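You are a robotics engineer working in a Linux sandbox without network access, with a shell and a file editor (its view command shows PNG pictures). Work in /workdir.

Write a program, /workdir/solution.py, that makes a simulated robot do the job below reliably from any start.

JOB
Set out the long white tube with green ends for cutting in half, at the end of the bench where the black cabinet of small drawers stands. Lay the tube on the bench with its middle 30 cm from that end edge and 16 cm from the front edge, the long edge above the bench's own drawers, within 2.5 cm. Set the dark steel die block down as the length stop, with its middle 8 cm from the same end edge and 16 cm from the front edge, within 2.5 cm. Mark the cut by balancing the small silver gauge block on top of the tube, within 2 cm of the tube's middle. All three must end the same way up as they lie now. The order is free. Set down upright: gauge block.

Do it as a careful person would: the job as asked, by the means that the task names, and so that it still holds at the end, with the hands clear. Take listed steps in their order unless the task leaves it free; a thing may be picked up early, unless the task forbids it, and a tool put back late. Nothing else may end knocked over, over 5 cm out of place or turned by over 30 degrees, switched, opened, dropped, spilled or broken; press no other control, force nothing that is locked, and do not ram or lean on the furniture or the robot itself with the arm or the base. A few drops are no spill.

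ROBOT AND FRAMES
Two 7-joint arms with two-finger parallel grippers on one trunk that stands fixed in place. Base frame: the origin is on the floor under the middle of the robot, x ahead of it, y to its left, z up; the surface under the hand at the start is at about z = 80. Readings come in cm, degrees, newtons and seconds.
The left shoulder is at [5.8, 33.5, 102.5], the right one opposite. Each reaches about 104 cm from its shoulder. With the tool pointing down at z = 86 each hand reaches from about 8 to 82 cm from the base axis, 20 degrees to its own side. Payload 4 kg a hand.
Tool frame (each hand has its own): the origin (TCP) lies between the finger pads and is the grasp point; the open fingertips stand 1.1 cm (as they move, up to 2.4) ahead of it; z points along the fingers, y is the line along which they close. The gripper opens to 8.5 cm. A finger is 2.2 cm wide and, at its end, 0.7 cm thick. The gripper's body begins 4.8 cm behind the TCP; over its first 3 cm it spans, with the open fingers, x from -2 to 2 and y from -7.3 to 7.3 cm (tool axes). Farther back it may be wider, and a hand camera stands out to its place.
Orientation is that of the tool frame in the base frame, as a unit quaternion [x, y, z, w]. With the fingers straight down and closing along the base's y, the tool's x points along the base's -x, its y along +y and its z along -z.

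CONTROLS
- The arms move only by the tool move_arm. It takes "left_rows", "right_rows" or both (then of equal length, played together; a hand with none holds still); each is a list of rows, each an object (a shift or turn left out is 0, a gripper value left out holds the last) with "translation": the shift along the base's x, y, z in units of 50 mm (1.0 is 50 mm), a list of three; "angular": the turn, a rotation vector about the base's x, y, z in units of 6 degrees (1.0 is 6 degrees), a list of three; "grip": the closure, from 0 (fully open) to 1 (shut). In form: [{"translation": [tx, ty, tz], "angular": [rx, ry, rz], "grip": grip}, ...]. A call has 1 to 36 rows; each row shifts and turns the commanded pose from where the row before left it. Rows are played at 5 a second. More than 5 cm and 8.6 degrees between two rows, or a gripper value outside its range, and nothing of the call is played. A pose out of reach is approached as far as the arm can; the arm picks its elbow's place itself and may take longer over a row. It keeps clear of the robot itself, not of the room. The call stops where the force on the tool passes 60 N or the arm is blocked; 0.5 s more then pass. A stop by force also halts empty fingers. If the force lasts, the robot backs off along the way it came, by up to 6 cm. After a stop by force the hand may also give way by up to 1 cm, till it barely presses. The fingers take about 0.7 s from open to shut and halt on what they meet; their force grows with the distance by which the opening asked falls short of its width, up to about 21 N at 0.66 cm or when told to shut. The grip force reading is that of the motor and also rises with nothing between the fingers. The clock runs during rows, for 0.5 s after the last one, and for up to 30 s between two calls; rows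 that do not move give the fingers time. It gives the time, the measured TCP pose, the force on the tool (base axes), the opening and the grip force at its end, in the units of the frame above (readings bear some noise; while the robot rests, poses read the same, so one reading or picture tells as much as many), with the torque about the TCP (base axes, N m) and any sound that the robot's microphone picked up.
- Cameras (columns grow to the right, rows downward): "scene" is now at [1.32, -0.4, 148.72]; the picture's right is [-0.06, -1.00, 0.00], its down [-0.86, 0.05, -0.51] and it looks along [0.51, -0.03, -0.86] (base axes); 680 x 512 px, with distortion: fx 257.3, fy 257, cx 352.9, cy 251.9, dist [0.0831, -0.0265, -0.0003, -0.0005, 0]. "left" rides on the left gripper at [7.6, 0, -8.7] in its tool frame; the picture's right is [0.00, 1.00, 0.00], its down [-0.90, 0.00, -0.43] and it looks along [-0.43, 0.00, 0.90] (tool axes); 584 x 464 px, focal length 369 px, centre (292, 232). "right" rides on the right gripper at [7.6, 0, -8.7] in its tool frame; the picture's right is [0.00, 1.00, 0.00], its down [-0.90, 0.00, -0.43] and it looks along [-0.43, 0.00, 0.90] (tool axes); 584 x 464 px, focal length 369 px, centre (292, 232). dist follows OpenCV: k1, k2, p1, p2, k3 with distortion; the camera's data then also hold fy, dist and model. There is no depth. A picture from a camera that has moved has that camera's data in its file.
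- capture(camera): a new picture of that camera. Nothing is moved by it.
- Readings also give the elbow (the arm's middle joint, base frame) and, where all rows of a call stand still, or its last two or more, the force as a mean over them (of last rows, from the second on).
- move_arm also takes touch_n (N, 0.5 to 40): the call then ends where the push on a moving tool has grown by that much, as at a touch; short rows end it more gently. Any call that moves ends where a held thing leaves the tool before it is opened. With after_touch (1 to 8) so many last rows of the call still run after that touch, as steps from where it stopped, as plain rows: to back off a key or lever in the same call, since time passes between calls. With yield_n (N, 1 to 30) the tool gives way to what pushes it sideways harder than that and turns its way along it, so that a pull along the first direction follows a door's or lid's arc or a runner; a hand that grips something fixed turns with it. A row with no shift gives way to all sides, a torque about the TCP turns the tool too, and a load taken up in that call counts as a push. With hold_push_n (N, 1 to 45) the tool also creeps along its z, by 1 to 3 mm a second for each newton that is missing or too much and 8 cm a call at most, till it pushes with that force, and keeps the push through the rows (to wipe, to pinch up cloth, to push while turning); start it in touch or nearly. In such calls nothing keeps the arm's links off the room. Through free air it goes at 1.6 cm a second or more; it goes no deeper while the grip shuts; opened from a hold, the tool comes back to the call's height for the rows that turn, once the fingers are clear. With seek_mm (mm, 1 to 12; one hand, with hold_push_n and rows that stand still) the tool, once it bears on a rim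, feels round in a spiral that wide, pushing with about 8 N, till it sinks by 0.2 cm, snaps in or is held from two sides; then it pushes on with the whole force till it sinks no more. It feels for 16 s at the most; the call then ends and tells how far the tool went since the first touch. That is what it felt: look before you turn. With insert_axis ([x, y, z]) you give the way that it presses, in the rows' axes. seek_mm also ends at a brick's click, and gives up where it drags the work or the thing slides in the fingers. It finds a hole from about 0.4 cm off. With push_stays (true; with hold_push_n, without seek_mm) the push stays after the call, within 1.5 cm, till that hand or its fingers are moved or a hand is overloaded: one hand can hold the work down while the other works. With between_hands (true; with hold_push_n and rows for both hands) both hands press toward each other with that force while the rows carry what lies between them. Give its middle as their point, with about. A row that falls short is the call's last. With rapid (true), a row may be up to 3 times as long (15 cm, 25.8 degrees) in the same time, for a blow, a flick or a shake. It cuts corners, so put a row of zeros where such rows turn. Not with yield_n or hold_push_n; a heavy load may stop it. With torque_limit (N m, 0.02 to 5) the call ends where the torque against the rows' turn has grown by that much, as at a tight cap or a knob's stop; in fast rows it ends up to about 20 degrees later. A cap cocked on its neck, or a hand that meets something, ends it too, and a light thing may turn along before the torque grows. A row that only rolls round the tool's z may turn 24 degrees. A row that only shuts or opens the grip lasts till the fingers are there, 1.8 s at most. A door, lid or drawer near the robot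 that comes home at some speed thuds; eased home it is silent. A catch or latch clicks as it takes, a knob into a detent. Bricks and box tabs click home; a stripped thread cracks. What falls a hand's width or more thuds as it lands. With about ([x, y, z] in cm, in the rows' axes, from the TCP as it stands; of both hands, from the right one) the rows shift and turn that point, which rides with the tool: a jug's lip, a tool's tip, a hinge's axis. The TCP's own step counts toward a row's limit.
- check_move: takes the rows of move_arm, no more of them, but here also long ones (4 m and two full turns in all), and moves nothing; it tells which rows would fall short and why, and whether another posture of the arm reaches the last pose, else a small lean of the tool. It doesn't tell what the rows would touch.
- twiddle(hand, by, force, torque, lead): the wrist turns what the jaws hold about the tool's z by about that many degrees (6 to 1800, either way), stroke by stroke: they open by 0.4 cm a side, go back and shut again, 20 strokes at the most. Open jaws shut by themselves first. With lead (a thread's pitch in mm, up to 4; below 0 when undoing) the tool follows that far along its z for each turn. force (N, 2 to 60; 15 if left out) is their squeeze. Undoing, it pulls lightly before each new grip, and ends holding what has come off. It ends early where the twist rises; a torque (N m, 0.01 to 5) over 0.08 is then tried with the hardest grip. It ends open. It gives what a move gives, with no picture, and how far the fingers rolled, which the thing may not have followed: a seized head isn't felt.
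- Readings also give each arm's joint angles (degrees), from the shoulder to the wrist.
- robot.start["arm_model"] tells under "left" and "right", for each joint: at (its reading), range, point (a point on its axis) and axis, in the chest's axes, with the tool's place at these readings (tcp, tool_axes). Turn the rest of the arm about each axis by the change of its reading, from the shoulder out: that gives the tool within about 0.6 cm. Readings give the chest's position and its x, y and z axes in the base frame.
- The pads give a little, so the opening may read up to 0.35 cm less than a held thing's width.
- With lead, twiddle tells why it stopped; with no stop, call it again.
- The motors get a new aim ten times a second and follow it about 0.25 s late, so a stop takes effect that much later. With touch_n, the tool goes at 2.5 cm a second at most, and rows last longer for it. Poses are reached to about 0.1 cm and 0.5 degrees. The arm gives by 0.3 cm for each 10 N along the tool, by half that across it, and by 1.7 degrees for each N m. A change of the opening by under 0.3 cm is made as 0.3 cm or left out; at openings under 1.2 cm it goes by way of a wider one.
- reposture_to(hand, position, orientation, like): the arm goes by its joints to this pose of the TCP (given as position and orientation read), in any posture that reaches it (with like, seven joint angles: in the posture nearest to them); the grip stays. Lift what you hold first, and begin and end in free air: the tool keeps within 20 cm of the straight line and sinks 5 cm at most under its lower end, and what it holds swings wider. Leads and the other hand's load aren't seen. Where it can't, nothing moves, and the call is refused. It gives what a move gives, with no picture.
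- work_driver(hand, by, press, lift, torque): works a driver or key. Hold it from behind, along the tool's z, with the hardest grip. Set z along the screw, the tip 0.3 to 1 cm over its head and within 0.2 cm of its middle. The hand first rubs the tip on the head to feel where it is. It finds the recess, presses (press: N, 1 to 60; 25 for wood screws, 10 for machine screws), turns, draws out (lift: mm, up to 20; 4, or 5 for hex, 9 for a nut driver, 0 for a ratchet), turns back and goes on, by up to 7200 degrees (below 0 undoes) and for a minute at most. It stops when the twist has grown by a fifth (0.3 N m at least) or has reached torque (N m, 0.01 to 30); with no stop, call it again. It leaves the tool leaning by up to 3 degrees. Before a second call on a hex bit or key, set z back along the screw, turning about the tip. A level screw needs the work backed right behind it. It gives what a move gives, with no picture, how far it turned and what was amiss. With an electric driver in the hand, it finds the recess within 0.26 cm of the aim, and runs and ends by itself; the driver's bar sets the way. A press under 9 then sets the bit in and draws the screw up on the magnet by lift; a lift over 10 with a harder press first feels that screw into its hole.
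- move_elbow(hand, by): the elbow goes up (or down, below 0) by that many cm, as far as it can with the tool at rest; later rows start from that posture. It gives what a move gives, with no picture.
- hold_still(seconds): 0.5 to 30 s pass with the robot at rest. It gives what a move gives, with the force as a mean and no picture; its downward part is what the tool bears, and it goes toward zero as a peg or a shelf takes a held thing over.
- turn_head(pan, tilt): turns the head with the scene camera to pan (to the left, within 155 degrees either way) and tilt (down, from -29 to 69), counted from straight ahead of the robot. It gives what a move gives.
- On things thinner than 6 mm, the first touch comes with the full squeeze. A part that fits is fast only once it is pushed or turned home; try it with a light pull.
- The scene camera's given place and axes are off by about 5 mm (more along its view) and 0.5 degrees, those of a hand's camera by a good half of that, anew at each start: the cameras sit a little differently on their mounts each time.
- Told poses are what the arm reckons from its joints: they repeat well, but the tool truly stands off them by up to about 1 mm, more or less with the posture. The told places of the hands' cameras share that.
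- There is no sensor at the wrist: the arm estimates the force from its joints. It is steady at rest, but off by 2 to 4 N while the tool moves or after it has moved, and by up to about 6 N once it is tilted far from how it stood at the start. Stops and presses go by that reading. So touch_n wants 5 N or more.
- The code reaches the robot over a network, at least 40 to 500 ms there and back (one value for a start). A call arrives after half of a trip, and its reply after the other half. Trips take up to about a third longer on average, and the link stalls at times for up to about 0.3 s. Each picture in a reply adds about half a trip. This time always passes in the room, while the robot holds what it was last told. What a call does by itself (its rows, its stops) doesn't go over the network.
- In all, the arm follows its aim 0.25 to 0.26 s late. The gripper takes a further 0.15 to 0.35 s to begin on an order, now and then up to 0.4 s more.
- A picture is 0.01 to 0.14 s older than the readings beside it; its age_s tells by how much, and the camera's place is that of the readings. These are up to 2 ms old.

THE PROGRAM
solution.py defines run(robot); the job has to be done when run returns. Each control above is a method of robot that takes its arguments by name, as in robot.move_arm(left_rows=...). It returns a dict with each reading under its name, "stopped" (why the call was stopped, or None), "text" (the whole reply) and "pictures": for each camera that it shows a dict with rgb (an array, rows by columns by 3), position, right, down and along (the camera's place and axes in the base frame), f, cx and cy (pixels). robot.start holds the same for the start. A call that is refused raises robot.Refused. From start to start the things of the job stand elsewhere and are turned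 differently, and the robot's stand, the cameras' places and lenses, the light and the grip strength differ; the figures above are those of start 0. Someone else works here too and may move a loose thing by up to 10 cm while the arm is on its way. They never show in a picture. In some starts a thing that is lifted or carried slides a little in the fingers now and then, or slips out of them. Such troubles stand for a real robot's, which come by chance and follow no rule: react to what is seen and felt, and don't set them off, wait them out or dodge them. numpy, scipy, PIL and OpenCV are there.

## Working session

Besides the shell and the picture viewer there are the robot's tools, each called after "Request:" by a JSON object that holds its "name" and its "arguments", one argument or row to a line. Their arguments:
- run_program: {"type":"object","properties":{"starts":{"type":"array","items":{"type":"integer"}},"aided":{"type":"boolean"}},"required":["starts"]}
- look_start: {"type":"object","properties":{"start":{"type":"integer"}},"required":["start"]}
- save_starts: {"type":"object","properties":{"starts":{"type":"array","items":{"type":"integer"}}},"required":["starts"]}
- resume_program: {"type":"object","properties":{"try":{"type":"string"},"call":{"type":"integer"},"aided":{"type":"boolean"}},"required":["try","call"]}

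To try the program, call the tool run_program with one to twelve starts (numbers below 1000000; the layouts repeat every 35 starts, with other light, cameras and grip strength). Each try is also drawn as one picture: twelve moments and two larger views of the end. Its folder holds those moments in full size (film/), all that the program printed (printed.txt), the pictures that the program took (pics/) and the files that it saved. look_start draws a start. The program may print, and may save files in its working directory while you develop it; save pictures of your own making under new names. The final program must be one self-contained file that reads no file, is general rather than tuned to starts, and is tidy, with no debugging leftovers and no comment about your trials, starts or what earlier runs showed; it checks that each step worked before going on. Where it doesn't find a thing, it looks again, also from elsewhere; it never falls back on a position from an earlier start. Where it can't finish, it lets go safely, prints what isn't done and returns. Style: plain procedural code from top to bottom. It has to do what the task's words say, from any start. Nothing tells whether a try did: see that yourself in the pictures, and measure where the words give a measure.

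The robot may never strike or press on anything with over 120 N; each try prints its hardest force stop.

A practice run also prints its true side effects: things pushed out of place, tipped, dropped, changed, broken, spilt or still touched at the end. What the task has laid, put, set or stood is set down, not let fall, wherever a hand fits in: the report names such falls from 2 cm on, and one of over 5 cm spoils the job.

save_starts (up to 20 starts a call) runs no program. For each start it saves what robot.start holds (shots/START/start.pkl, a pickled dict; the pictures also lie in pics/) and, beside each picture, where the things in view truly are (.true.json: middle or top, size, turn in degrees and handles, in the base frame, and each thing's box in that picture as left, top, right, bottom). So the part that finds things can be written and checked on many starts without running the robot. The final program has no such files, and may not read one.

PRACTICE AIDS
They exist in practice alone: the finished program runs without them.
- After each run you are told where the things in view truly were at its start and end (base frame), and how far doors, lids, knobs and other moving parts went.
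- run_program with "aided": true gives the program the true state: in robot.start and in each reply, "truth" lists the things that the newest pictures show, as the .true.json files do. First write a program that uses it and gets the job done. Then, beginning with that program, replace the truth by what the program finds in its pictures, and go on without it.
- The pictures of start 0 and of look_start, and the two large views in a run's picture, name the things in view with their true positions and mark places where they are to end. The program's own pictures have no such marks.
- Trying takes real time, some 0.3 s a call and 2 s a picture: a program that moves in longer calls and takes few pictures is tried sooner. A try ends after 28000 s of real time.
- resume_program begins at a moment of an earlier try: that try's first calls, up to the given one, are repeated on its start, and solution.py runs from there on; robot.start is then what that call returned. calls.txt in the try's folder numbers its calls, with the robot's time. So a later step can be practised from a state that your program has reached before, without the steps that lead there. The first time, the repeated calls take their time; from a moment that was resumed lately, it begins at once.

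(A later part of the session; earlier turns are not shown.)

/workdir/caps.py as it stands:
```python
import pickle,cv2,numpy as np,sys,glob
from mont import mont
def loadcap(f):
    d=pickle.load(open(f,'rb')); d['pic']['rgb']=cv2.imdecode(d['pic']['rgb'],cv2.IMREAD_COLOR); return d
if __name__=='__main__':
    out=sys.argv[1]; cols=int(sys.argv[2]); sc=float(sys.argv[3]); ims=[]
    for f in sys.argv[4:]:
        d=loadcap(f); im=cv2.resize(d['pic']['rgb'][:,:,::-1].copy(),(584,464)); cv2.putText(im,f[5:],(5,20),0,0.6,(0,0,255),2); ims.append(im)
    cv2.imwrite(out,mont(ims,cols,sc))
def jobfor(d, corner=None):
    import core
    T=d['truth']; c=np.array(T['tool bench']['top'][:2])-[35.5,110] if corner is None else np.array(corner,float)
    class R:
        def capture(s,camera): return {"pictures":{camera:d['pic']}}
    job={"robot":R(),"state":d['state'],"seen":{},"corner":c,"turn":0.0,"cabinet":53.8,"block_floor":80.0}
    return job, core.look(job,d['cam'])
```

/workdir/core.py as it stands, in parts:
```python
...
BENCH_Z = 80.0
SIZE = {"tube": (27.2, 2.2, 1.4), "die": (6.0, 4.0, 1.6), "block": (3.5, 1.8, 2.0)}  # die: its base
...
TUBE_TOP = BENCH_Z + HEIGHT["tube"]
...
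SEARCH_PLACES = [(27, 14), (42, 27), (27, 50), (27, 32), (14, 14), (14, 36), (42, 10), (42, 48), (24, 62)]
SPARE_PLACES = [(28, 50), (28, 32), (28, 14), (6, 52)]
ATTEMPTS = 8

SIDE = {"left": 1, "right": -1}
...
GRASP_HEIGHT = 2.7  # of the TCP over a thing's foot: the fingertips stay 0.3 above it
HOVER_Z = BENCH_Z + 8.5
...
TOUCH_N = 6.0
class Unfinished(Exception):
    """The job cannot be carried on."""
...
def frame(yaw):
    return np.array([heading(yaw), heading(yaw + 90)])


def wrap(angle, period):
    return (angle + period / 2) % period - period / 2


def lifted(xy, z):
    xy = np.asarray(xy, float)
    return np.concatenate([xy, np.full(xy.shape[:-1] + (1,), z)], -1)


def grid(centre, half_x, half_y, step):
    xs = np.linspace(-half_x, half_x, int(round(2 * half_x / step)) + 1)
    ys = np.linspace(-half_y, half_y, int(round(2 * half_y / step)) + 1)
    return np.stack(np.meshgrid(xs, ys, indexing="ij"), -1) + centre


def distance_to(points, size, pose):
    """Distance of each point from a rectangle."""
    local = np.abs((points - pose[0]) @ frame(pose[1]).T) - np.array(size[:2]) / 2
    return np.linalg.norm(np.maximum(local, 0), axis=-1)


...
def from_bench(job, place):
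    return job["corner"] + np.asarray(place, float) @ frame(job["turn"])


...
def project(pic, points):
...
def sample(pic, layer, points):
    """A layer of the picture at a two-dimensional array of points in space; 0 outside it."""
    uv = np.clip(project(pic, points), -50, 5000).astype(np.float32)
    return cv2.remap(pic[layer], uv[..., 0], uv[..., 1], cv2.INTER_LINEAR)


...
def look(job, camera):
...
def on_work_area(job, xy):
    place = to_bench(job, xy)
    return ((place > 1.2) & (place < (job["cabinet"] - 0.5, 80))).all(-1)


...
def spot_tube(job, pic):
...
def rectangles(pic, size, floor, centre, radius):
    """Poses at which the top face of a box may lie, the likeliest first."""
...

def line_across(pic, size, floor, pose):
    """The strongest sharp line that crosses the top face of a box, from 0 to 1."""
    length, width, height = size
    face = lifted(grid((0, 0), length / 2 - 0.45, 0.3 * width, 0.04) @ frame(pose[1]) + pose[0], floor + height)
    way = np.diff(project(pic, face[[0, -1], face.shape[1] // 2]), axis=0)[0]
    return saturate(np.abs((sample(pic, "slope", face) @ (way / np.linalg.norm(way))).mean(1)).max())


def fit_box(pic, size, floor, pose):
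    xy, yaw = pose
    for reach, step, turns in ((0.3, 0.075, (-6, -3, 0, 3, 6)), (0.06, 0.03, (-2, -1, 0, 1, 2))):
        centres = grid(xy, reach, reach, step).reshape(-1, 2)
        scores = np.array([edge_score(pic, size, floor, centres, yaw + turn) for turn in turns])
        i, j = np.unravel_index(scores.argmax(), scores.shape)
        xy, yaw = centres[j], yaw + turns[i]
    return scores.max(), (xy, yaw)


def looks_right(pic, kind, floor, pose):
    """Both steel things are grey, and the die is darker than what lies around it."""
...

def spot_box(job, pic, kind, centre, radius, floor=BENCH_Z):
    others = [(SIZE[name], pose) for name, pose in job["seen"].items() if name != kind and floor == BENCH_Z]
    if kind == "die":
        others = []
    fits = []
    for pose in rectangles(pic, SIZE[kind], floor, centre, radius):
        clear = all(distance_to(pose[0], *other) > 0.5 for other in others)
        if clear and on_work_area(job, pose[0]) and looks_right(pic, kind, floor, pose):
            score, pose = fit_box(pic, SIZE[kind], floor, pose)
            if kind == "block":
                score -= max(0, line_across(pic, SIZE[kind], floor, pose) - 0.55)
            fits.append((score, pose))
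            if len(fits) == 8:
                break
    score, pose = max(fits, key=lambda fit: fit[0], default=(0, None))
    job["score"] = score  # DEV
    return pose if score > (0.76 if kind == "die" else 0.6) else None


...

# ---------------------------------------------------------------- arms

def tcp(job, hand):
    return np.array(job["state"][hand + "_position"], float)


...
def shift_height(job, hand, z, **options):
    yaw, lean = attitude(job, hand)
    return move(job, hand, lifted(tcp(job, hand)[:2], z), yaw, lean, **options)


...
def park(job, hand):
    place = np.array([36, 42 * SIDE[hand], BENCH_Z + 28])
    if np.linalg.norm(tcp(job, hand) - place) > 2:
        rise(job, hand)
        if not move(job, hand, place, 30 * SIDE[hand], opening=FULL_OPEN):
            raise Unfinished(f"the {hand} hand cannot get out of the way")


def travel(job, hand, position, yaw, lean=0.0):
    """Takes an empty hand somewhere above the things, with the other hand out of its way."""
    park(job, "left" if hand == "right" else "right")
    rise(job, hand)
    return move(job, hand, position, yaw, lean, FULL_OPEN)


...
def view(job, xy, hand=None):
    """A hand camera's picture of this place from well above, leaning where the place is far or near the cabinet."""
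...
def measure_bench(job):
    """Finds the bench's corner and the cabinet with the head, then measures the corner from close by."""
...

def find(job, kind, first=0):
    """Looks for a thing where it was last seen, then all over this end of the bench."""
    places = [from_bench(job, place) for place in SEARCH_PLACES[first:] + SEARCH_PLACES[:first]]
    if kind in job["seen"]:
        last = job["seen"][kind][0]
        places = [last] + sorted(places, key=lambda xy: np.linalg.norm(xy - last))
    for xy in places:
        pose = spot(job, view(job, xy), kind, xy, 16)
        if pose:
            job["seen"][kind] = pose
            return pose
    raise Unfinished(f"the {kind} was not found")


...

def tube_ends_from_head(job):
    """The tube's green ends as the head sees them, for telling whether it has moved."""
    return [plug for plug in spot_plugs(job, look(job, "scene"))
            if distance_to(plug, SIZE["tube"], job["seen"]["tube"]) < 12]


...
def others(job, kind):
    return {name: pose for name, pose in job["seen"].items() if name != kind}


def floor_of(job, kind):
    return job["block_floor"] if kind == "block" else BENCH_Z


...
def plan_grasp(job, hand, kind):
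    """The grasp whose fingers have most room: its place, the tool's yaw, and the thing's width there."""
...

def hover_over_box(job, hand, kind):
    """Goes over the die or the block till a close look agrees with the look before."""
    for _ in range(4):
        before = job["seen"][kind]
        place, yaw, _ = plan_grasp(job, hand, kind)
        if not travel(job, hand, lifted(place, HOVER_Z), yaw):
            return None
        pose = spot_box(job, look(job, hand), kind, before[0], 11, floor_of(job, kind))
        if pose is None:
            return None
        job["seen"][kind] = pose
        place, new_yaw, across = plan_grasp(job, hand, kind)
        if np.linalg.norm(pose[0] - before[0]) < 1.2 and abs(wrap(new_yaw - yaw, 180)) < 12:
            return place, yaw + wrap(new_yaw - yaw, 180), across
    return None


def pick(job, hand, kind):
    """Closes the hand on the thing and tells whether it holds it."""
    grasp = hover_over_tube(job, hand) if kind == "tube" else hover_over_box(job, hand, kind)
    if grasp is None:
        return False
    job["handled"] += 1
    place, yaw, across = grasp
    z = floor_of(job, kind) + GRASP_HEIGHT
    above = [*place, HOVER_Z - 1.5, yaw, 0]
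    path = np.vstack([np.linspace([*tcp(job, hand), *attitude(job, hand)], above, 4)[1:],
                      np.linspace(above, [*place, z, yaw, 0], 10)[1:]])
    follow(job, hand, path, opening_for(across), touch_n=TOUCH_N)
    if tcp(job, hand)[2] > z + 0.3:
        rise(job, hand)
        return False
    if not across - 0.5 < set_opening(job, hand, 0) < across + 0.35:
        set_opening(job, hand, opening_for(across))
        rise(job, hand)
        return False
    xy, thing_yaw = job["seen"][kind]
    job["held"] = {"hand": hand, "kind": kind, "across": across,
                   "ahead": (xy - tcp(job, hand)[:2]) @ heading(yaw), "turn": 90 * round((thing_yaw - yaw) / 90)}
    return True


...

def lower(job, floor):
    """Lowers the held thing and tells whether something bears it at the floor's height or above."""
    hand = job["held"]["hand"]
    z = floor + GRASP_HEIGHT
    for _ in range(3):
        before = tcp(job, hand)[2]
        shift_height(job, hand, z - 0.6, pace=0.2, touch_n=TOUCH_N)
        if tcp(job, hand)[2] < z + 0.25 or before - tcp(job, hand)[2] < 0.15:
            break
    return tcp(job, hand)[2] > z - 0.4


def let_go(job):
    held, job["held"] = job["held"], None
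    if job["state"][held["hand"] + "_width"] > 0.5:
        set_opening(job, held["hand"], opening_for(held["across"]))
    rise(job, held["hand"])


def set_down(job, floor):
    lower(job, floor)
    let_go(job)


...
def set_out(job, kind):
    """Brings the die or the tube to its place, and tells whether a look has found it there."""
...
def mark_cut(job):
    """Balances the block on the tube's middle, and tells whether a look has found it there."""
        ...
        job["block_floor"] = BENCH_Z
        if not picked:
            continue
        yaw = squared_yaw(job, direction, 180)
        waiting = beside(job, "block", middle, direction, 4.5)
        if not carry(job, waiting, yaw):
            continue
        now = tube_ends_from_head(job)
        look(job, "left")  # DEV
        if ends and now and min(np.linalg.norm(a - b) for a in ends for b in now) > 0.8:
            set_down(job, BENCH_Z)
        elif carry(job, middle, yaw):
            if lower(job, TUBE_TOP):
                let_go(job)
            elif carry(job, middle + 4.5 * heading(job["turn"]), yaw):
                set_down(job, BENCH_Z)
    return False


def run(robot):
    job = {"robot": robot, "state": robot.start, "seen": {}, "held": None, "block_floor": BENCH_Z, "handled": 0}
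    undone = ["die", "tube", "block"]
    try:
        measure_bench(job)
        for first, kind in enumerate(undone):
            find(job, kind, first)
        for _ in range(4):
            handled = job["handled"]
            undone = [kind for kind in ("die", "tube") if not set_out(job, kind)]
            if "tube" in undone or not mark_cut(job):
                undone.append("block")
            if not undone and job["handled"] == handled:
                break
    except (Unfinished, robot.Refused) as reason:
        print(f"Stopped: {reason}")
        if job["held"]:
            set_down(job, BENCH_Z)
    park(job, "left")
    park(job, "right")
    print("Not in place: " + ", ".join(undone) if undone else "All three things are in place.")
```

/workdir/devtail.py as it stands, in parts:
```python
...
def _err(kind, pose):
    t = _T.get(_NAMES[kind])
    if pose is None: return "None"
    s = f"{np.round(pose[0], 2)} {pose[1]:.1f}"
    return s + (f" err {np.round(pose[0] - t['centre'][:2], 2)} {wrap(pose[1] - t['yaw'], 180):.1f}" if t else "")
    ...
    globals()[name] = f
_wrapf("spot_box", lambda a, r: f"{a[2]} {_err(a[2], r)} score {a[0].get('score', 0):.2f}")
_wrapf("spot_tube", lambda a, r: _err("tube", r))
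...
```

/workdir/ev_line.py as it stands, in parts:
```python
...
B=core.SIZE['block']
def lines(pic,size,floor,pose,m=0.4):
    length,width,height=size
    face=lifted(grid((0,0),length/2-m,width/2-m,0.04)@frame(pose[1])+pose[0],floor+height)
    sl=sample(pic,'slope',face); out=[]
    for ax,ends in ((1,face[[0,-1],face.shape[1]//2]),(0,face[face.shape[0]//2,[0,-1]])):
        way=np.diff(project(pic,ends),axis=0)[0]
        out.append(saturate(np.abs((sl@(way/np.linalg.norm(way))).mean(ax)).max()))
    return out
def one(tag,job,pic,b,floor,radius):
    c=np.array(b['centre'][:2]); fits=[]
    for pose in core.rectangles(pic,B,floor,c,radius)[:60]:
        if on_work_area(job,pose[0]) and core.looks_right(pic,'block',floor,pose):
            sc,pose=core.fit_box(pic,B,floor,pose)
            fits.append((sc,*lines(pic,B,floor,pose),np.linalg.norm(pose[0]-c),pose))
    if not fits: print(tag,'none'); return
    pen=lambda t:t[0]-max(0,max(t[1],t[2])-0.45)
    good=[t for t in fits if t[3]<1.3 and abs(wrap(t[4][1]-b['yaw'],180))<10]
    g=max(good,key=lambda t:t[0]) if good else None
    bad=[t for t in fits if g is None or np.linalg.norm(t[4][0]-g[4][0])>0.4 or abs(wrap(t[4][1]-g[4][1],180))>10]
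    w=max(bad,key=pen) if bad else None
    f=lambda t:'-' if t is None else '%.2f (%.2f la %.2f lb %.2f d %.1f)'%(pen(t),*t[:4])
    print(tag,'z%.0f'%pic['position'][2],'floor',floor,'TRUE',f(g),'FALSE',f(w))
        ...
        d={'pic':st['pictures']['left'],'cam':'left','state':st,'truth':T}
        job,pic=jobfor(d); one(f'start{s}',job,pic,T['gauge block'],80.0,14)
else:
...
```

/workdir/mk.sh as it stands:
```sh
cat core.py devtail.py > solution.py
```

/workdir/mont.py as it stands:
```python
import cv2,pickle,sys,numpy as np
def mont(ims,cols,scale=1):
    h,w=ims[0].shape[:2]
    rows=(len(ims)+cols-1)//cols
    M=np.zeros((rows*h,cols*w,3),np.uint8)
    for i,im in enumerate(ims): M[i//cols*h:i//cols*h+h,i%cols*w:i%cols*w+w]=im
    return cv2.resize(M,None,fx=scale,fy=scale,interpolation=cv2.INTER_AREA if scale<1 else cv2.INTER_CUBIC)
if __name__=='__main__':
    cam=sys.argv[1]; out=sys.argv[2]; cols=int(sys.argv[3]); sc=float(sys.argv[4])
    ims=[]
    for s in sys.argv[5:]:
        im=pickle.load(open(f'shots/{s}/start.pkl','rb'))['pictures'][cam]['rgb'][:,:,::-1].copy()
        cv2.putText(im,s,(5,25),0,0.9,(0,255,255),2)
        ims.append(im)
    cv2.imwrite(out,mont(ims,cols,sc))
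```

```bash
cd /workdir && python3 - <<'EOF'
s=open('ev_line.py').read()
a=s.index('def lines'); b=s.index('def one')
s=s[:a]+'''def lines(pic,size,floor,pose,m=0.3):
    length,width,height=size
    face=lifted(grid((0,0),length/2-m,width/2-m,0.05)@frame(pose[1])+pose[0],floor+height)
    lv=np.log(sample(pic,'grey',face)+25); out=[]
    for ax in (1,0):
        p=lv.mean(ax); t=np.linspace(-1,1,len(p))
        out.append(np.abs(p-np.polyval(np.polyfit(t,p,3 if ax else 1),t)).max())
    return out
'''+s[b:]
s=s.replace("pen=lambda t:t[0]-max(0,max(t[1],t[2])-0.45)","pen=lambda t:t[0]-min(0.4,4*max(0,max(t[1],t[2])-0.04))").replace("la %.2f lb %.2f","la %.3f lb %.3f")
s=s.replace("job,pic=jobfor(d); one(f'start{s}'","job,pic=jobfor(d,(20,-35)); job['cabinet']=64; one(f'start{s}'")
open('ev_line.py','w').write(s)
EOF
python3 ev_line.py '007*' '006_start0'; python3 ev_line.py starts
```

```text
006_start0/cap_013.pkl z112 floor 80.0 TRUE 0.81 (0.81 la 0.029 lb 0.009 d 0.3) FALSE 0.38 (0.38 la 0.037 lb 0.011 d 2.4)
006_start0/cap_045.pkl z112 floor 80.0 TRUE 0.91 (0.91 la 0.010 lb 0.007 d 0.4) FALSE 0.53 (0.63 la 0.063 lb 0.050 d 14.1)
006_start0/cap_047.pkl z112 floor 80.0 TRUE 0.78 (0.78 la 0.011 lb 0.007 d 0.4) FALSE 0.40 (0.40 la 0.013 lb 0.007 d 9.3)
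006_start0/cap_049.pkl z97 floor 80.0 TRUE 0.81 (0.81 la 0.006 lb 0.007 d 0.4) FALSE 0.40 (0.40 la 0.013 lb 0.032 d 1.7)
006_start0/cap_057.pkl z99 floor 81.4 TRUE 0.88 (0.88 la 0.013 lb 0.025 d 0.4) FALSE 0.52 (0.52 la 0.025 lb 0.016 d 1.5)
006_start0/cap_060.pkl z112 floor 81.4 TRUE 0.73 (0.73 la 0.003 lb 0.019 d 0.2) FALSE 0.57 (0.62 la 0.052 lb 0.039 d 7.0)
006_start0/cap_063.pkl z112 floor 81.4 TRUE 0.90 (0.90 la 0.004 lb 0.023 d 0.3) FALSE 0.55 (0.65 la 0.066 lb 0.053 d 5.3)
006_start0/cap_065.pkl z99 floor 81.4 TRUE 0.87 (0.87 la 0.009 lb 0.012 d 0.4) FALSE 0.44 (0.64 la 0.090 lb 0.007 d 1.8)
007_start22/cap_013.pkl z112 floor 80.0 TRUE 0.80 (0.80 la 0.010 lb 0.007 d 0.6) FALSE 0.39 (0.39 la 0.032 lb 0.031 d 2.2)
007_start22/cap_050.pkl z112 floor 80.0 TRUE 0.77 (0.77 la 0.022 lb 0.009 d 0.5) FALSE 0.58 (0.58 la 0.035 lb 0.010 d 3.1)
007_start22/cap_057.pkl z112 floor 80.0 TRUE 0.73 (0.73 la 0.004 lb 0.002 d 0.6) FALSE 0.37 (0.37 la 0.012 lb 0.040 d 2.2)
007_start22/cap_060.pkl z97 floor 80.0 TRUE 0.83 (0.83 la 0.036 lb 0.012 d 0.5) FALSE 0.31 (0.31 la 0.040 lb 0.005 d 10.0)
007_start22/cap_071.pkl z101 floor 81.4 TRUE 0.71 (0.71 la 0.010 lb 0.006 d 0.5) FALSE 0.44 (0.61 la 0.081 lb 0.063 d 2.1)
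007_start22/cap_073.pkl z101 floor 81.4 TRUE 0.68 (0.68 la 0.004 lb 0.025 d 0.2) FALSE 0.59 (0.59 la 0.019 lb 0.032 d 13.6)
007_start22/cap_078.pkl z112 floor 81.4 TRUE 0.87 (0.87 la 0.001 lb 0.004 d 0.2) FALSE 0.55 (0.69 la 0.073 lb 0.028 d 3.5)
007_start22/cap_081.pkl z101 floor 81.4 TRUE 0.70 (0.70 la 0.006 lb 0.017 d 0.3) FALSE 0.57 (0.57 la 0.016 lb 0.035 d 13.2)
007_start22/cap_083.pkl z101 floor 81.4 TRUE 0.73 (0.73 la 0.019 lb 0.011 d 0.5) FALSE 0.41 (0.53 la 0.072 lb 0.045 d 5.4)
007_start3/cap_013.pkl z112 floor 80.0 TRUE 0.89 (0.89 la 0.016 lb 0.003 d 0.2) FALSE 0.43 (0.43 la 0.010 lb 0.008 d 3.1)
007_start3/cap_054.pkl z112 floor 80.0 TRUE 0.84 (0.84 la 0.009 lb 0.004 d 0.7) FALSE 0.72 (0.72 la 0.013 lb 0.031 d 1.3)
007_start3/cap_062.pkl z112 floor 80.0 TRUE 0.87 (0.87 la 0.011 lb 0.007 d 0.5) FALSE 0.75 (0.75 la 0.009 lb 0.033 d 1.3)
007_start3/cap_070.pkl z112 floor 80.0 TRUE 0.87 (0.87 la 0.014 lb 0.010 d 0.5) FALSE 0.74 (0.74 la 0.014 lb 0.028 d 1.3)
007_start3/cap_078.pkl z112 floor 80.0 TRUE 0.84 (0.84 la 0.010 lb 0.009 d 0.6) FALSE 0.71 (0.71 la 0.014 lb 0.030 d 1.3)
007_start8/cap_013.pkl z112 floor 80.0 TRUE 0.76 (0.76 la 0.014 lb 0.004 d 0.4) FALSE 0.36 (0.51 la 0.076 lb 0.008 d 1.5)
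007_start8/cap_057.pkl z112 floor 80.0 TRUE 0.75 (0.75 la 0.006 lb 0.007 d 0.5) FALSE 0.43 (0.43 la 0.009 lb 0.022 d 1.7)
007_start8/cap_060.pkl z97 floor 80.0 TRUE 0.71 (0.79 la 0.062 lb 0.041 d 0.1) FALSE 0.41 (0.41 la 0.029 lb 0.028 d 3.1)
007_start8/cap_071.pkl z101 floor 81.4 TRUE 0.78 (0.78 la 0.021 lb 0.018 d 0.5) FALSE 0.51 (0.59 la 0.035 lb 0.061 d 1.8)
007_start8/cap_073.pkl z101 floor 81.4 TRUE 0.72 (0.72 la 0.006 lb 0.008 d 0.3) FALSE 0.55 (0.55 la 0.019 lb 0.033 d 11.8)
007_start8/cap_076.pkl z112 floor 81.4 TRUE 0.22 (0.62 la 0.486 lb 0.049 d 0.1) FALSE 0.65 (0.69 la 0.049 lb 0.020 d 2.9)
007_start8/cap_078.pkl z112 floor 81.4 TRUE 0.88 (0.88 la 0.006 lb 0.009 d 0.2) FALSE 0.59 (0.59 la 0.037 lb 0.019 d 5.4)
007_start8/cap_081.pkl z101 floor 81.4 TRUE 0.73 (0.73 la 0.009 lb 0.005 d 0.2) FALSE 0.50 (0.53 la 0.028 lb 0.048 d 11.6)
007_start8/cap_083.pkl z101 floor 81.4 TRUE 0.77 (0.77 la 0.015 lb 0.029 d 0.5) FALSE 0.48 (0.60 la 0.035 lb 0.071 d 1.8)
start0 z116 floor 80.0 TRUE 0.73 (0.92 la 0.025 lb 0.086 d 0.4) FALSE 0.48 (0.48 la 0.029 lb 0.007 d 2.3)
start1 z112 floor 80.0 TRUE 0.82 (0.82 la 0.009 lb 0.012 d 0.3) FALSE 0.45 (0.47 la 0.044 lb 0.009 d 1.6)
start2 z120 floor 80.0 TRUE 0.78 (0.78 la 0.008 lb 0.007 d 0.4) FALSE 0.50 (0.62 la 0.008 lb 0.069 d 1.1)
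start3 z112 floor 80.0 TRUE 0.90 (0.90 la 0.006 lb 0.008 d 0.2) FALSE 0.67 (0.67 la 0.022 lb 0.027 d 0.5)
start4 z111 floor 80.0 TRUE 0.82 (0.82 la 0.007 lb 0.003 d 0.4) FALSE 0.46 (0.46 la 0.023 lb 0.010 d 1.4)
start5 z116 floor 80.0 TRUE 0.90 (0.90 la 0.007 lb 0.005 d 0.6) FALSE 0.39 (0.39 la 0.027 lb 0.022 d 2.9)
start6 z116 floor 80.0 TRUE 0.86 (0.86 la 0.014 lb 0.002 d 0.3) FALSE 0.54 (0.54 la 0.027 lb 0.011 d 2.7)
start7 z120 floor 80.0 TRUE 0.80 (0.80 la 0.006 lb 0.007 d 0.2) FALSE 0.55 (0.56 la 0.020 lb 0.043 d 10.5)
start8 z115 floor 80.0 TRUE 0.73 (0.73 la 0.015 lb 0.007 d 0.5) FALSE 0.55 (0.60 la 0.033 lb 0.051 d 1.9)
start9 z121 floor 80.0 TRUE 0.86 (0.86 la 0.014 lb 0.006 d 0.1) FALSE 0.44 (0.44 la 0.037 lb 0.018 d 3.0)
start10 z111 floor 80.0 TRUE 0.77 (0.77 la 0.002 lb 0.000 d 0.5) FALSE 0.37 (0.37 la 0.018 lb 0.040 d 3.1)
start11 z116 floor 80.0 TRUE 0.79 (0.79 la 0.002 lb 0.001 d 0.3) FALSE 0.55 (0.59 la 0.048 lb 0.008 d 0.7)
start12 z121 floor 80.0 TRUE 0.77 (0.77 la 0.008 lb 0.008 d 0.3) FALSE 0.52 (0.52 la 0.036 lb 0.016 d 2.4)
start13 z110 floor 80.0 TRUE 0.85 (0.85 la 0.018 lb 0.032 d 0.3) FALSE 0.45 (0.45 la 0.017 lb 0.021 d 2.5)
start14 z112 floor 80.0 TRUE 0.77 (0.77 la 0.019 lb 0.005 d 0.4) FALSE 0.36 (0.36 la 0.015 lb 0.029 d 2.1)
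start15 z121 floor 80.0 TRUE 0.85 (0.85 la 0.010 lb 0.002 d 0.3) FALSE 0.46 (0.53 la 0.057 lb 0.020 d 1.0)
start16 z121 floor 80.0 TRUE 0.72 (0.72 la 0.005 lb 0.006 d 0.5) FALSE 0.58 (0.58 la 0.035 lb 0.006 d 1.1)
start17 z118 floor 80.0 TRUE 0.68 (0.68 la 0.011 lb 0.005 d 0.6) FALSE 0.46 (0.47 la 0.045 lb 0.020 d 1.7)
start18 z110 floor 80.0 TRUE - FALSE 0.20 (0.40 la 0.089 lb 0.031 d 12.3)
start19 z115 floor 80.0 TRUE 0.83 (0.83 la 0.003 lb 0.002 d 0.5) FALSE 0.41 (0.45 la 0.026 lb 0.050 d 1.9)
start20 z118 floor 80.0 TRUE 0.75 (0.75 la 0.008 lb 0.005 d 0.4) FALSE 0.42 (0.49 la 0.058 lb 0.057 d 1.3)
start21 z119 floor 80.0 TRUE 0.90 (0.90 la 0.009 lb 0.005 d 0.3) FALSE 0.47 (0.47 la 0.031 lb 0.014 d 2.6)
start22 z111 floor 80.0 TRUE 0.85 (0.85 la 0.006 lb 0.004 d 0.6) FALSE 0.37 (0.37 la 0.012 lb 0.002 d 13.3)
start23 z116 floor 80.0 TRUE 0.70 (0.70 la 0.007 lb 0.006 d 0.1) FALSE 0.46 (0.47 la 0.017 lb 0.043 d 2.8)
start24 z116 floor 80.0 TRUE 0.84 (0.84 la 0.008 lb 0.006 d 0.1) FALSE 0.41 (0.41 la 0.013 lb 0.005 d 2.6)
start25 z120 floor 80.0 TRUE 0.83 (0.83 la 0.012 lb 0.005 d 0.3) FALSE 0.45 (0.55 la 0.026 lb 0.063 d 0.7)
start26 z114 floor 80.0 TRUE 0.75 (0.75 la 0.023 lb 0.003 d 0.2) FALSE 0.56 (0.61 la 0.037 lb 0.053 d 15.2)
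start27 z116 floor 80.0 TRUE - FALSE 0.43 (0.43 la 0.030 lb 0.018 d 2.7)
start28 z114 floor 80.0 TRUE 0.85 (0.85 la 0.007 lb 0.005 d 0.5) FALSE 0.55 (0.55 la 0.011 lb 0.011 d 2.3)
start29 z121 floor 80.0 TRUE 0.76 (0.76 la 0.019 lb 0.012 d 0.2) FALSE 0.54 (0.54 la 0.030 lb 0.007 d 2.3)
start30 z114 floor 80.0 TRUE 0.84 (0.84 la 0.012 lb 0.007 d 0.2) FALSE 0.39 (0.39 la 0.021 lb 0.017 d 3.2)
start31 z112 floor 80.0 TRUE 0.83 (0.83 la 0.008 lb 0.033 d 0.3) FALSE 0.38 (0.38 la 0.038 lb 0.030 d 3.1)
start32 z120 floor 80.0 TRUE 0.80 (0.80 la 0.008 lb 0.005 d 0.1) FALSE 0.49 (0.49 la 0.027 lb 0.008 d 18.7)
start33 z117 floor 80.0 TRUE 0.83 (0.83 la 0.009 lb 0.006 d 0.2) FALSE 0.41 (0.48 la 0.058 lb 0.005 d 1.0)
start34 z115 floor 80.0 TRUE 0.77 (0.77 la 0.010 lb 0.036 d 0.3) FALSE 0.39 (0.41 la 0.045 lb 0.024 d 13.2)
```

```bash
cd /workdir && cat > ev_die.py <<'EOF'
from caps import *
import core,time,json
from core import *
B=core.SIZE['die']
def one(tag,job,pic,b,radius):
    c=np.array(b['centre'][:2]); fits=[]
    for pose in core.rectangles(pic,B,80.0,c,radius)[:80]:
        if on_work_area(job,pose[0]) and core.looks_right(pic,'die',80.0,pose):
            sc,pose=core.fit_box(pic,B,80.0,pose)
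            fits.append((sc,np.linalg.norm(pose[0]-c),pose,len(fits)))
    if not fits: print(tag,'none'); return
    good=[t for t in fits if t[1]<1.3 and abs(wrap(t[2][1]-b['yaw'],180))<10]
    g=max(good,key=lambda t:t[0]) if good else None
    bad=[t for t in fits if g is None or np.linalg.norm(t[2][0]-g[2][0])>0.4 or abs(wrap(t[2][1]-g[2][1],180))>10]
    w=max(bad,key=lambda t:t[0]) if bad else None
    far=[t for t in bad if t[1]>5]; x=max(far,key=lambda t:t[0]) if far else None
    f=lambda t:'-' if t is None else '%.2f (d %.1f #%d)'%(t[0],t[1],t[3])
    print(tag,'z%.0f'%pic['position'][2],'TRUE',f(g),'FALSE',f(w),'FAR',f(x))
for f in sorted(sum([glob.glob(f'runs/{p}/cap_*.pkl') for p in sys.argv[1:]],[])):
    d=loadcap(f)
    if d['cam']=='scene' or 'crimp die' not in d['fresh']: continue
    job,pic=jobfor(d); b=d['truth']['crimp die']
    uv=project(pic,np.array(b['centre']))
    if not (45<uv[0]<540 and 45<uv[1]<420) or d['state'][d['cam']+'_width']<5: continue
    one(f[5:],job,pic,b,16)
EOF
python3 ev_die.py '007*' '006_start0'
```

```text
006_start0/cap_006.pkl z114 TRUE 0.93 (d 0.4 #0) FALSE 0.80 (d 1.4 #1) FAR -
006_start0/cap_008.pkl z112 TRUE 0.91 (d 0.3 #0) FALSE 0.72 (d 1.4 #4) FAR -
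006_start0/cap_010.pkl z112 TRUE 0.91 (d 0.3 #0) FALSE 0.73 (d 1.5 #4) FAR -
006_start0/cap_016.pkl z112 TRUE 0.91 (d 0.4 #0) FALSE 0.70 (d 1.1 #1) FAR -
006_start0/cap_018.pkl z97 TRUE 0.75 (d 0.7 #0) FALSE 0.69 (d 4.0 #3) FAR -
006_start0/cap_020.pkl z112 TRUE 0.93 (d 0.3 #0) FALSE 0.80 (d 0.7 #1) FAR 0.53 (d 16.9 #18)
006_start0/cap_022.pkl z97 TRUE 0.93 (d 0.4 #1) FALSE 0.87 (d 0.8 #2) FAR 0.45 (d 5.5 #22)
006_start0/cap_030.pkl z112 TRUE 0.88 (d 0.3 #0) FALSE 0.72 (d 1.3 #2) FAR 0.50 (d 16.2 #10)
006_start0/cap_060.pkl z112 TRUE 0.89 (d 0.3 #0) FALSE 0.71 (d 1.3 #3) FAR 0.67 (d 11.7 #2)
007_start22/cap_006.pkl z114 TRUE 0.93 (d 0.2 #0) FALSE 0.82 (d 2.9 #3) FAR -
007_start22/cap_008.pkl z112 TRUE 0.95 (d 0.0 #0) FALSE 0.81 (d 2.6 #4) FAR -
007_start22/cap_016.pkl z112 TRUE 0.94 (d 0.1 #0) FALSE 0.80 (d 1.5 #4) FAR -
007_start22/cap_018.pkl z97 TRUE 0.94 (d 0.1 #0) FALSE 0.76 (d 2.5 #1) FAR -
007_start22/cap_026.pkl z112 TRUE 0.95 (d 0.1 #0) FALSE 0.72 (d 1.1 #1) FAR 0.52 (d 16.1 #8)
007_start22/cap_076.pkl z112 TRUE 0.95 (d 0.1 #0) FALSE 0.76 (d 11.4 #1) FAR 0.76 (d 11.4 #1)
007_start3/cap_006.pkl z114 TRUE 0.90 (d 0.4 #0) FALSE 0.83 (d 1.5 #1) FAR -
007_start3/cap_008.pkl z112 TRUE 0.92 (d 0.3 #0) FALSE 0.84 (d 1.6 #1) FAR -
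007_start3/cap_016.pkl z112 TRUE 0.95 (d 0.3 #0) FALSE 0.84 (d 1.7 #3) FAR -
007_start3/cap_018.pkl z97 TRUE 0.95 (d 0.4 #0) FALSE 0.73 (d 1.3 #2) FAR -
007_start3/cap_020.pkl z97 TRUE 0.94 (d 0.1 #0) FALSE 0.74 (d 1.4 #2) FAR -
007_start3/cap_022.pkl z97 TRUE 0.94 (d 0.1 #0) FALSE 0.74 (d 1.4 #1) FAR -
007_start3/cap_030.pkl z112 TRUE 0.95 (d 0.2 #0) FALSE 0.78 (d 0.7 #1) FAR 0.52 (d 15.8 #17)
007_start3/cap_059.pkl z112 TRUE 0.95 (d 0.2 #0) FALSE 0.77 (d 11.6 #1) FAR 0.77 (d 11.6 #1)
007_start3/cap_067.pkl z112 TRUE 0.95 (d 0.2 #0) FALSE 0.76 (d 11.6 #1) FAR 0.76 (d 11.6 #1)
007_start3/cap_075.pkl z112 TRUE 0.95 (d 0.2 #0) FALSE 0.77 (d 11.5 #1) FAR 0.77 (d 11.5 #1)
007_start8/cap_006.pkl z114 TRUE 0.84 (d 0.6 #0) FALSE 0.65 (d 1.7 #5) FAR -
007_start8/cap_008.pkl z112 TRUE 0.89 (d 0.3 #0) FALSE 0.73 (d 1.0 #1) FAR -
007_start8/cap_016.pkl z112 TRUE 0.88 (d 0.2 #0) FALSE 0.72 (d 2.2 #2) FAR -
007_start8/cap_018.pkl z97 TRUE 0.93 (d 0.2 #0) FALSE 0.72 (d 1.2 #1) FAR -
007_start8/cap_026.pkl z112 TRUE 0.90 (d 0.3 #0) FALSE 0.68 (d 1.6 #1) FAR 0.56 (d 16.2 #8)
007_start8/cap_076.pkl z112 TRUE 0.90 (d 0.3 #0) FALSE 0.77 (d 0.5 #1) FAR 0.66 (d 15.3 #7)
```

```bash
cd /workdir && python3 - <<'EOF'
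s=open('core.py').read()
def rep(a,b):
    global s
    assert s.count(a)==1,(s.count(a),a)
    s=s.replace(a,b)
def between(a,b,new):
    global s
    i=s.index(a); j=s.index(b,i)
    s=s[:i]+new+s[j:]

rep('''ATTEMPTS = 8
''','''FAIR_SCORE = {"tube": 0.5, "die": 0.78, "block": 0.62}  # a match that may be acted on
SURE_SCORE = {"tube": 0.5, "die": 0.84, "block": 0.72}  # a match that ends the search
ATTEMPTS = 8
''')

between('def line_across(','def fit_box(','''def unevenness(pic, size, floor, pose):
    """The contrast of the strongest stripe on the top face of a box."""
    length, width, height = size
    face = grid((0, 0), length / 2 - 0.3, width / 2 - 0.3, 0.05) @ frame(pose[1]) + pose[0]
    level = np.log(sample(pic, "grey", lifted(face, floor + height)) + 25)
    stripes = []
    for profile, degree in ((level.mean(1), 3), (level.mean(0), 1)):
        t = np.linspace(-1, 1, len(profile))
        stripes.append(np.abs(profile - np.polyval(np.polyfit(t, profile, degree), t)).max())
    return max(stripes)


''')

between('def spot_box(','# ---------------------------------------------------------------- arms','''def may_lie_at(job, kind, xy, floor):
    if floor == TUBE_TOP:
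        return distance_to(xy, SIZE["tube"], job["seen"]["tube"]) == 0
    taken = [distance_to(xy, SIZE[name], pose) < 0.5 for name, pose in others(job, kind).items()]
    return on_work_area(job, xy) and (kind == "die" or not any(taken))


def spot_box(job, pic, kind, centre, radius, floor=BENCH_Z):
    """The best match for the die or the block around this place: its score and its pose."""
    fits = []
    for pose in rectangles(pic, SIZE[kind], floor, centre, radius):
        if may_lie_at(job, kind, pose[0], floor) and looks_right(pic, kind, floor, pose):
            score, pose = fit_box(pic, SIZE[kind], floor, pose)
            if kind == "block":
                score -= 2.5 * max(0, unevenness(pic, SIZE[kind], floor, pose) - 0.04)
            fits.append((score, pose))
            if len(fits) == 15:
                break
    return max(fits, key=lambda fit: fit[0], default=(0, None))


def spot(job, pic, kind, centre):
    if kind != "tube":
        return spot_box(job, pic, kind, centre, 16)
    pose = spot_tube(job, pic)
    return float(pose is not None), pose


''')

between('def find(','def tube_ends_from_head','''def find(job, kind):
    """Looks for a thing where it was last seen, then all over this end of the bench."""
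    places = [from_bench(job, place) for place in SEARCH_PLACES]
    if kind in job["seen"]:
        last = job["seen"][kind][0]
        places = [last] + sorted(places, key=lambda xy: np.linalg.norm(xy - last))
    else:
        places = places[len(job["seen"]):] + places[:len(job["seen"])]
    best = (0, None)
    for xy in places:
        best = max(best, spot(job, view(job, xy), kind, xy), key=lambda fit: fit[0])
        if best[0] > SURE_SCORE[kind]:
            break
    if best[0] < FAIR_SCORE[kind]:
        raise Unfinished(f"the {kind} was not found")
    job["seen"][kind] = best[1]
    return best[1]


def inspect_tube(job):
    """Measures the tube, and the block if it is on top, from both sides, which cancels the camera's error."""
    tubes, marks = [], []
    xy, yaw = job["seen"]["tube"]
    for turn in (180, 0):
        for z in (HOVER_Z + 4, HOVER_Z + 9):
            travel(job, "left", lifted(xy, z), wrap(yaw - 90, 180) + turn)
            pic = look(job, "left")
            tube = spot_tube(job, pic)
            if tube:
                break
        if tube is None or np.linalg.norm(tube[0] - xy) > 2:
            return False
        job["seen"]["tube"] = tube
        tubes.append([*tube[0], yaw + wrap(tube[1] - yaw, 180)])
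        score, block = spot_box(job, pic, "block", tube[0], 12, TUBE_TOP)
        if score > FAIR_SCORE["block"]:
            marks.append((score, block[0] - tube[0], block[1]))
    x, y, yaw = np.mean(tubes, 0)
    job["seen"]["tube"] = (np.array([x, y]), yaw)
    job["block_floor"] = TUBE_TOP if marks else BENCH_Z
    if marks:
        _, best, block_yaw = max(marks, key=lambda mark: mark[0])
        offsets = [offset for _, offset, _ in marks if np.linalg.norm(offset - best) < 1]
        job["seen"]["block"] = (np.array([x, y]) + np.mean(offsets, 0), block_yaw)
    return True


''')

between('def hover_over_box(','def pick(','''def hover_over_box(job, hand, kind):
    """Goes over the die or the block till a close look agrees with the look before."""
    z = HOVER_Z
    for _ in range(5):
        before = job["seen"][kind][0]
        place, yaw, _ = plan_grasp(job, hand, kind)
        if z > HOVER_Z + 4 or not travel(job, hand, lifted(place, z), yaw):
            return None
        score, pose = spot_box(job, look(job, hand), kind, before, 11, floor_of(job, kind))
        if score < FAIR_SCORE[kind]:
            z += 4
            continue
        job["seen"][kind] = pose
        place, new_yaw, across = plan_grasp(job, hand, kind)
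        if np.linalg.norm(pose[0] - before) < 1.2 and abs(wrap(new_yaw - yaw, 180)) < 12:
            return place, yaw + wrap(new_yaw - yaw, 180), across
        z = HOVER_Z
    return None


''')

between('def lower(','def let_go','''def lower(job, floor):
    """Lowers the held thing till something bears it. False where it hangs free at the floor's height."""
    hand = job["held"]["hand"]
    z = floor + GRASP_HEIGHT
    for _ in range(3):
        before = tcp(job, hand)[2]
        shift_height(job, hand, z - 0.6, pace=0.2, touch_n=TOUCH_N)
        height = tcp(job, hand)[2]
        if height < z + 0.25 or before - height < 0.15 or job["state"][hand + "_width"] < 0.5:
            break
    return height > z - 0.4


''')
rep('''        look(job, "left")  # DEV
''','')
i=s.index('def run(robot)')
s=s[:i]+'''def work(job):
    """Goes round the three things till one round finds them all in place without handling any."""
    measure_bench(job)
    for kind in ("die", "tube", "block"):
        find(job, kind)
    for _ in range(4):
        handled = job["handled"]
        for kind in ("die", "tube"):
            job["done"][kind] = False
            job["done"][kind] = set_out(job, kind)
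        job["done"]["block"] = False
        job["done"]["block"] = job["done"]["tube"] and mark_cut(job)
        if all(job["done"].values()) and job["handled"] == handled:
            return


def withdraw(job):
    if job["held"]:
        set_down(job, BENCH_Z)
    park(job, "left")
    park(job, "right")


def run(robot):
    job = {"robot": robot, "state": robot.start, "seen": {}, "held": None, "block_floor": BENCH_Z,
           "handled": 0, "done": dict.fromkeys(SIZE, False)}
    for step in (work, withdraw):
        try:
            step(job)
        except (Unfinished, robot.Refused) as reason:
            print(f"Stopped: {reason}")
    undone = [kind for kind, done in job["done"].items() if not done]
    print("Not seen in place: " + ", ".join(undone) if undone else "All three things are in place.")
'''
open('core.py','w').write(s)

s=open('devtail.py').read()
s=s.replace('''f"{a[2]} {_err(a[2], r)} score {a[0].get('score', 0):.2f}")''','''f"{a[2]} {_err(a[2], r[1])} score {r[0]:.2f}")''')
open('devtail.py','w').write(s)
EOF
sh mk.sh; python3 -c "import solution"
```

```text
(no output)
```

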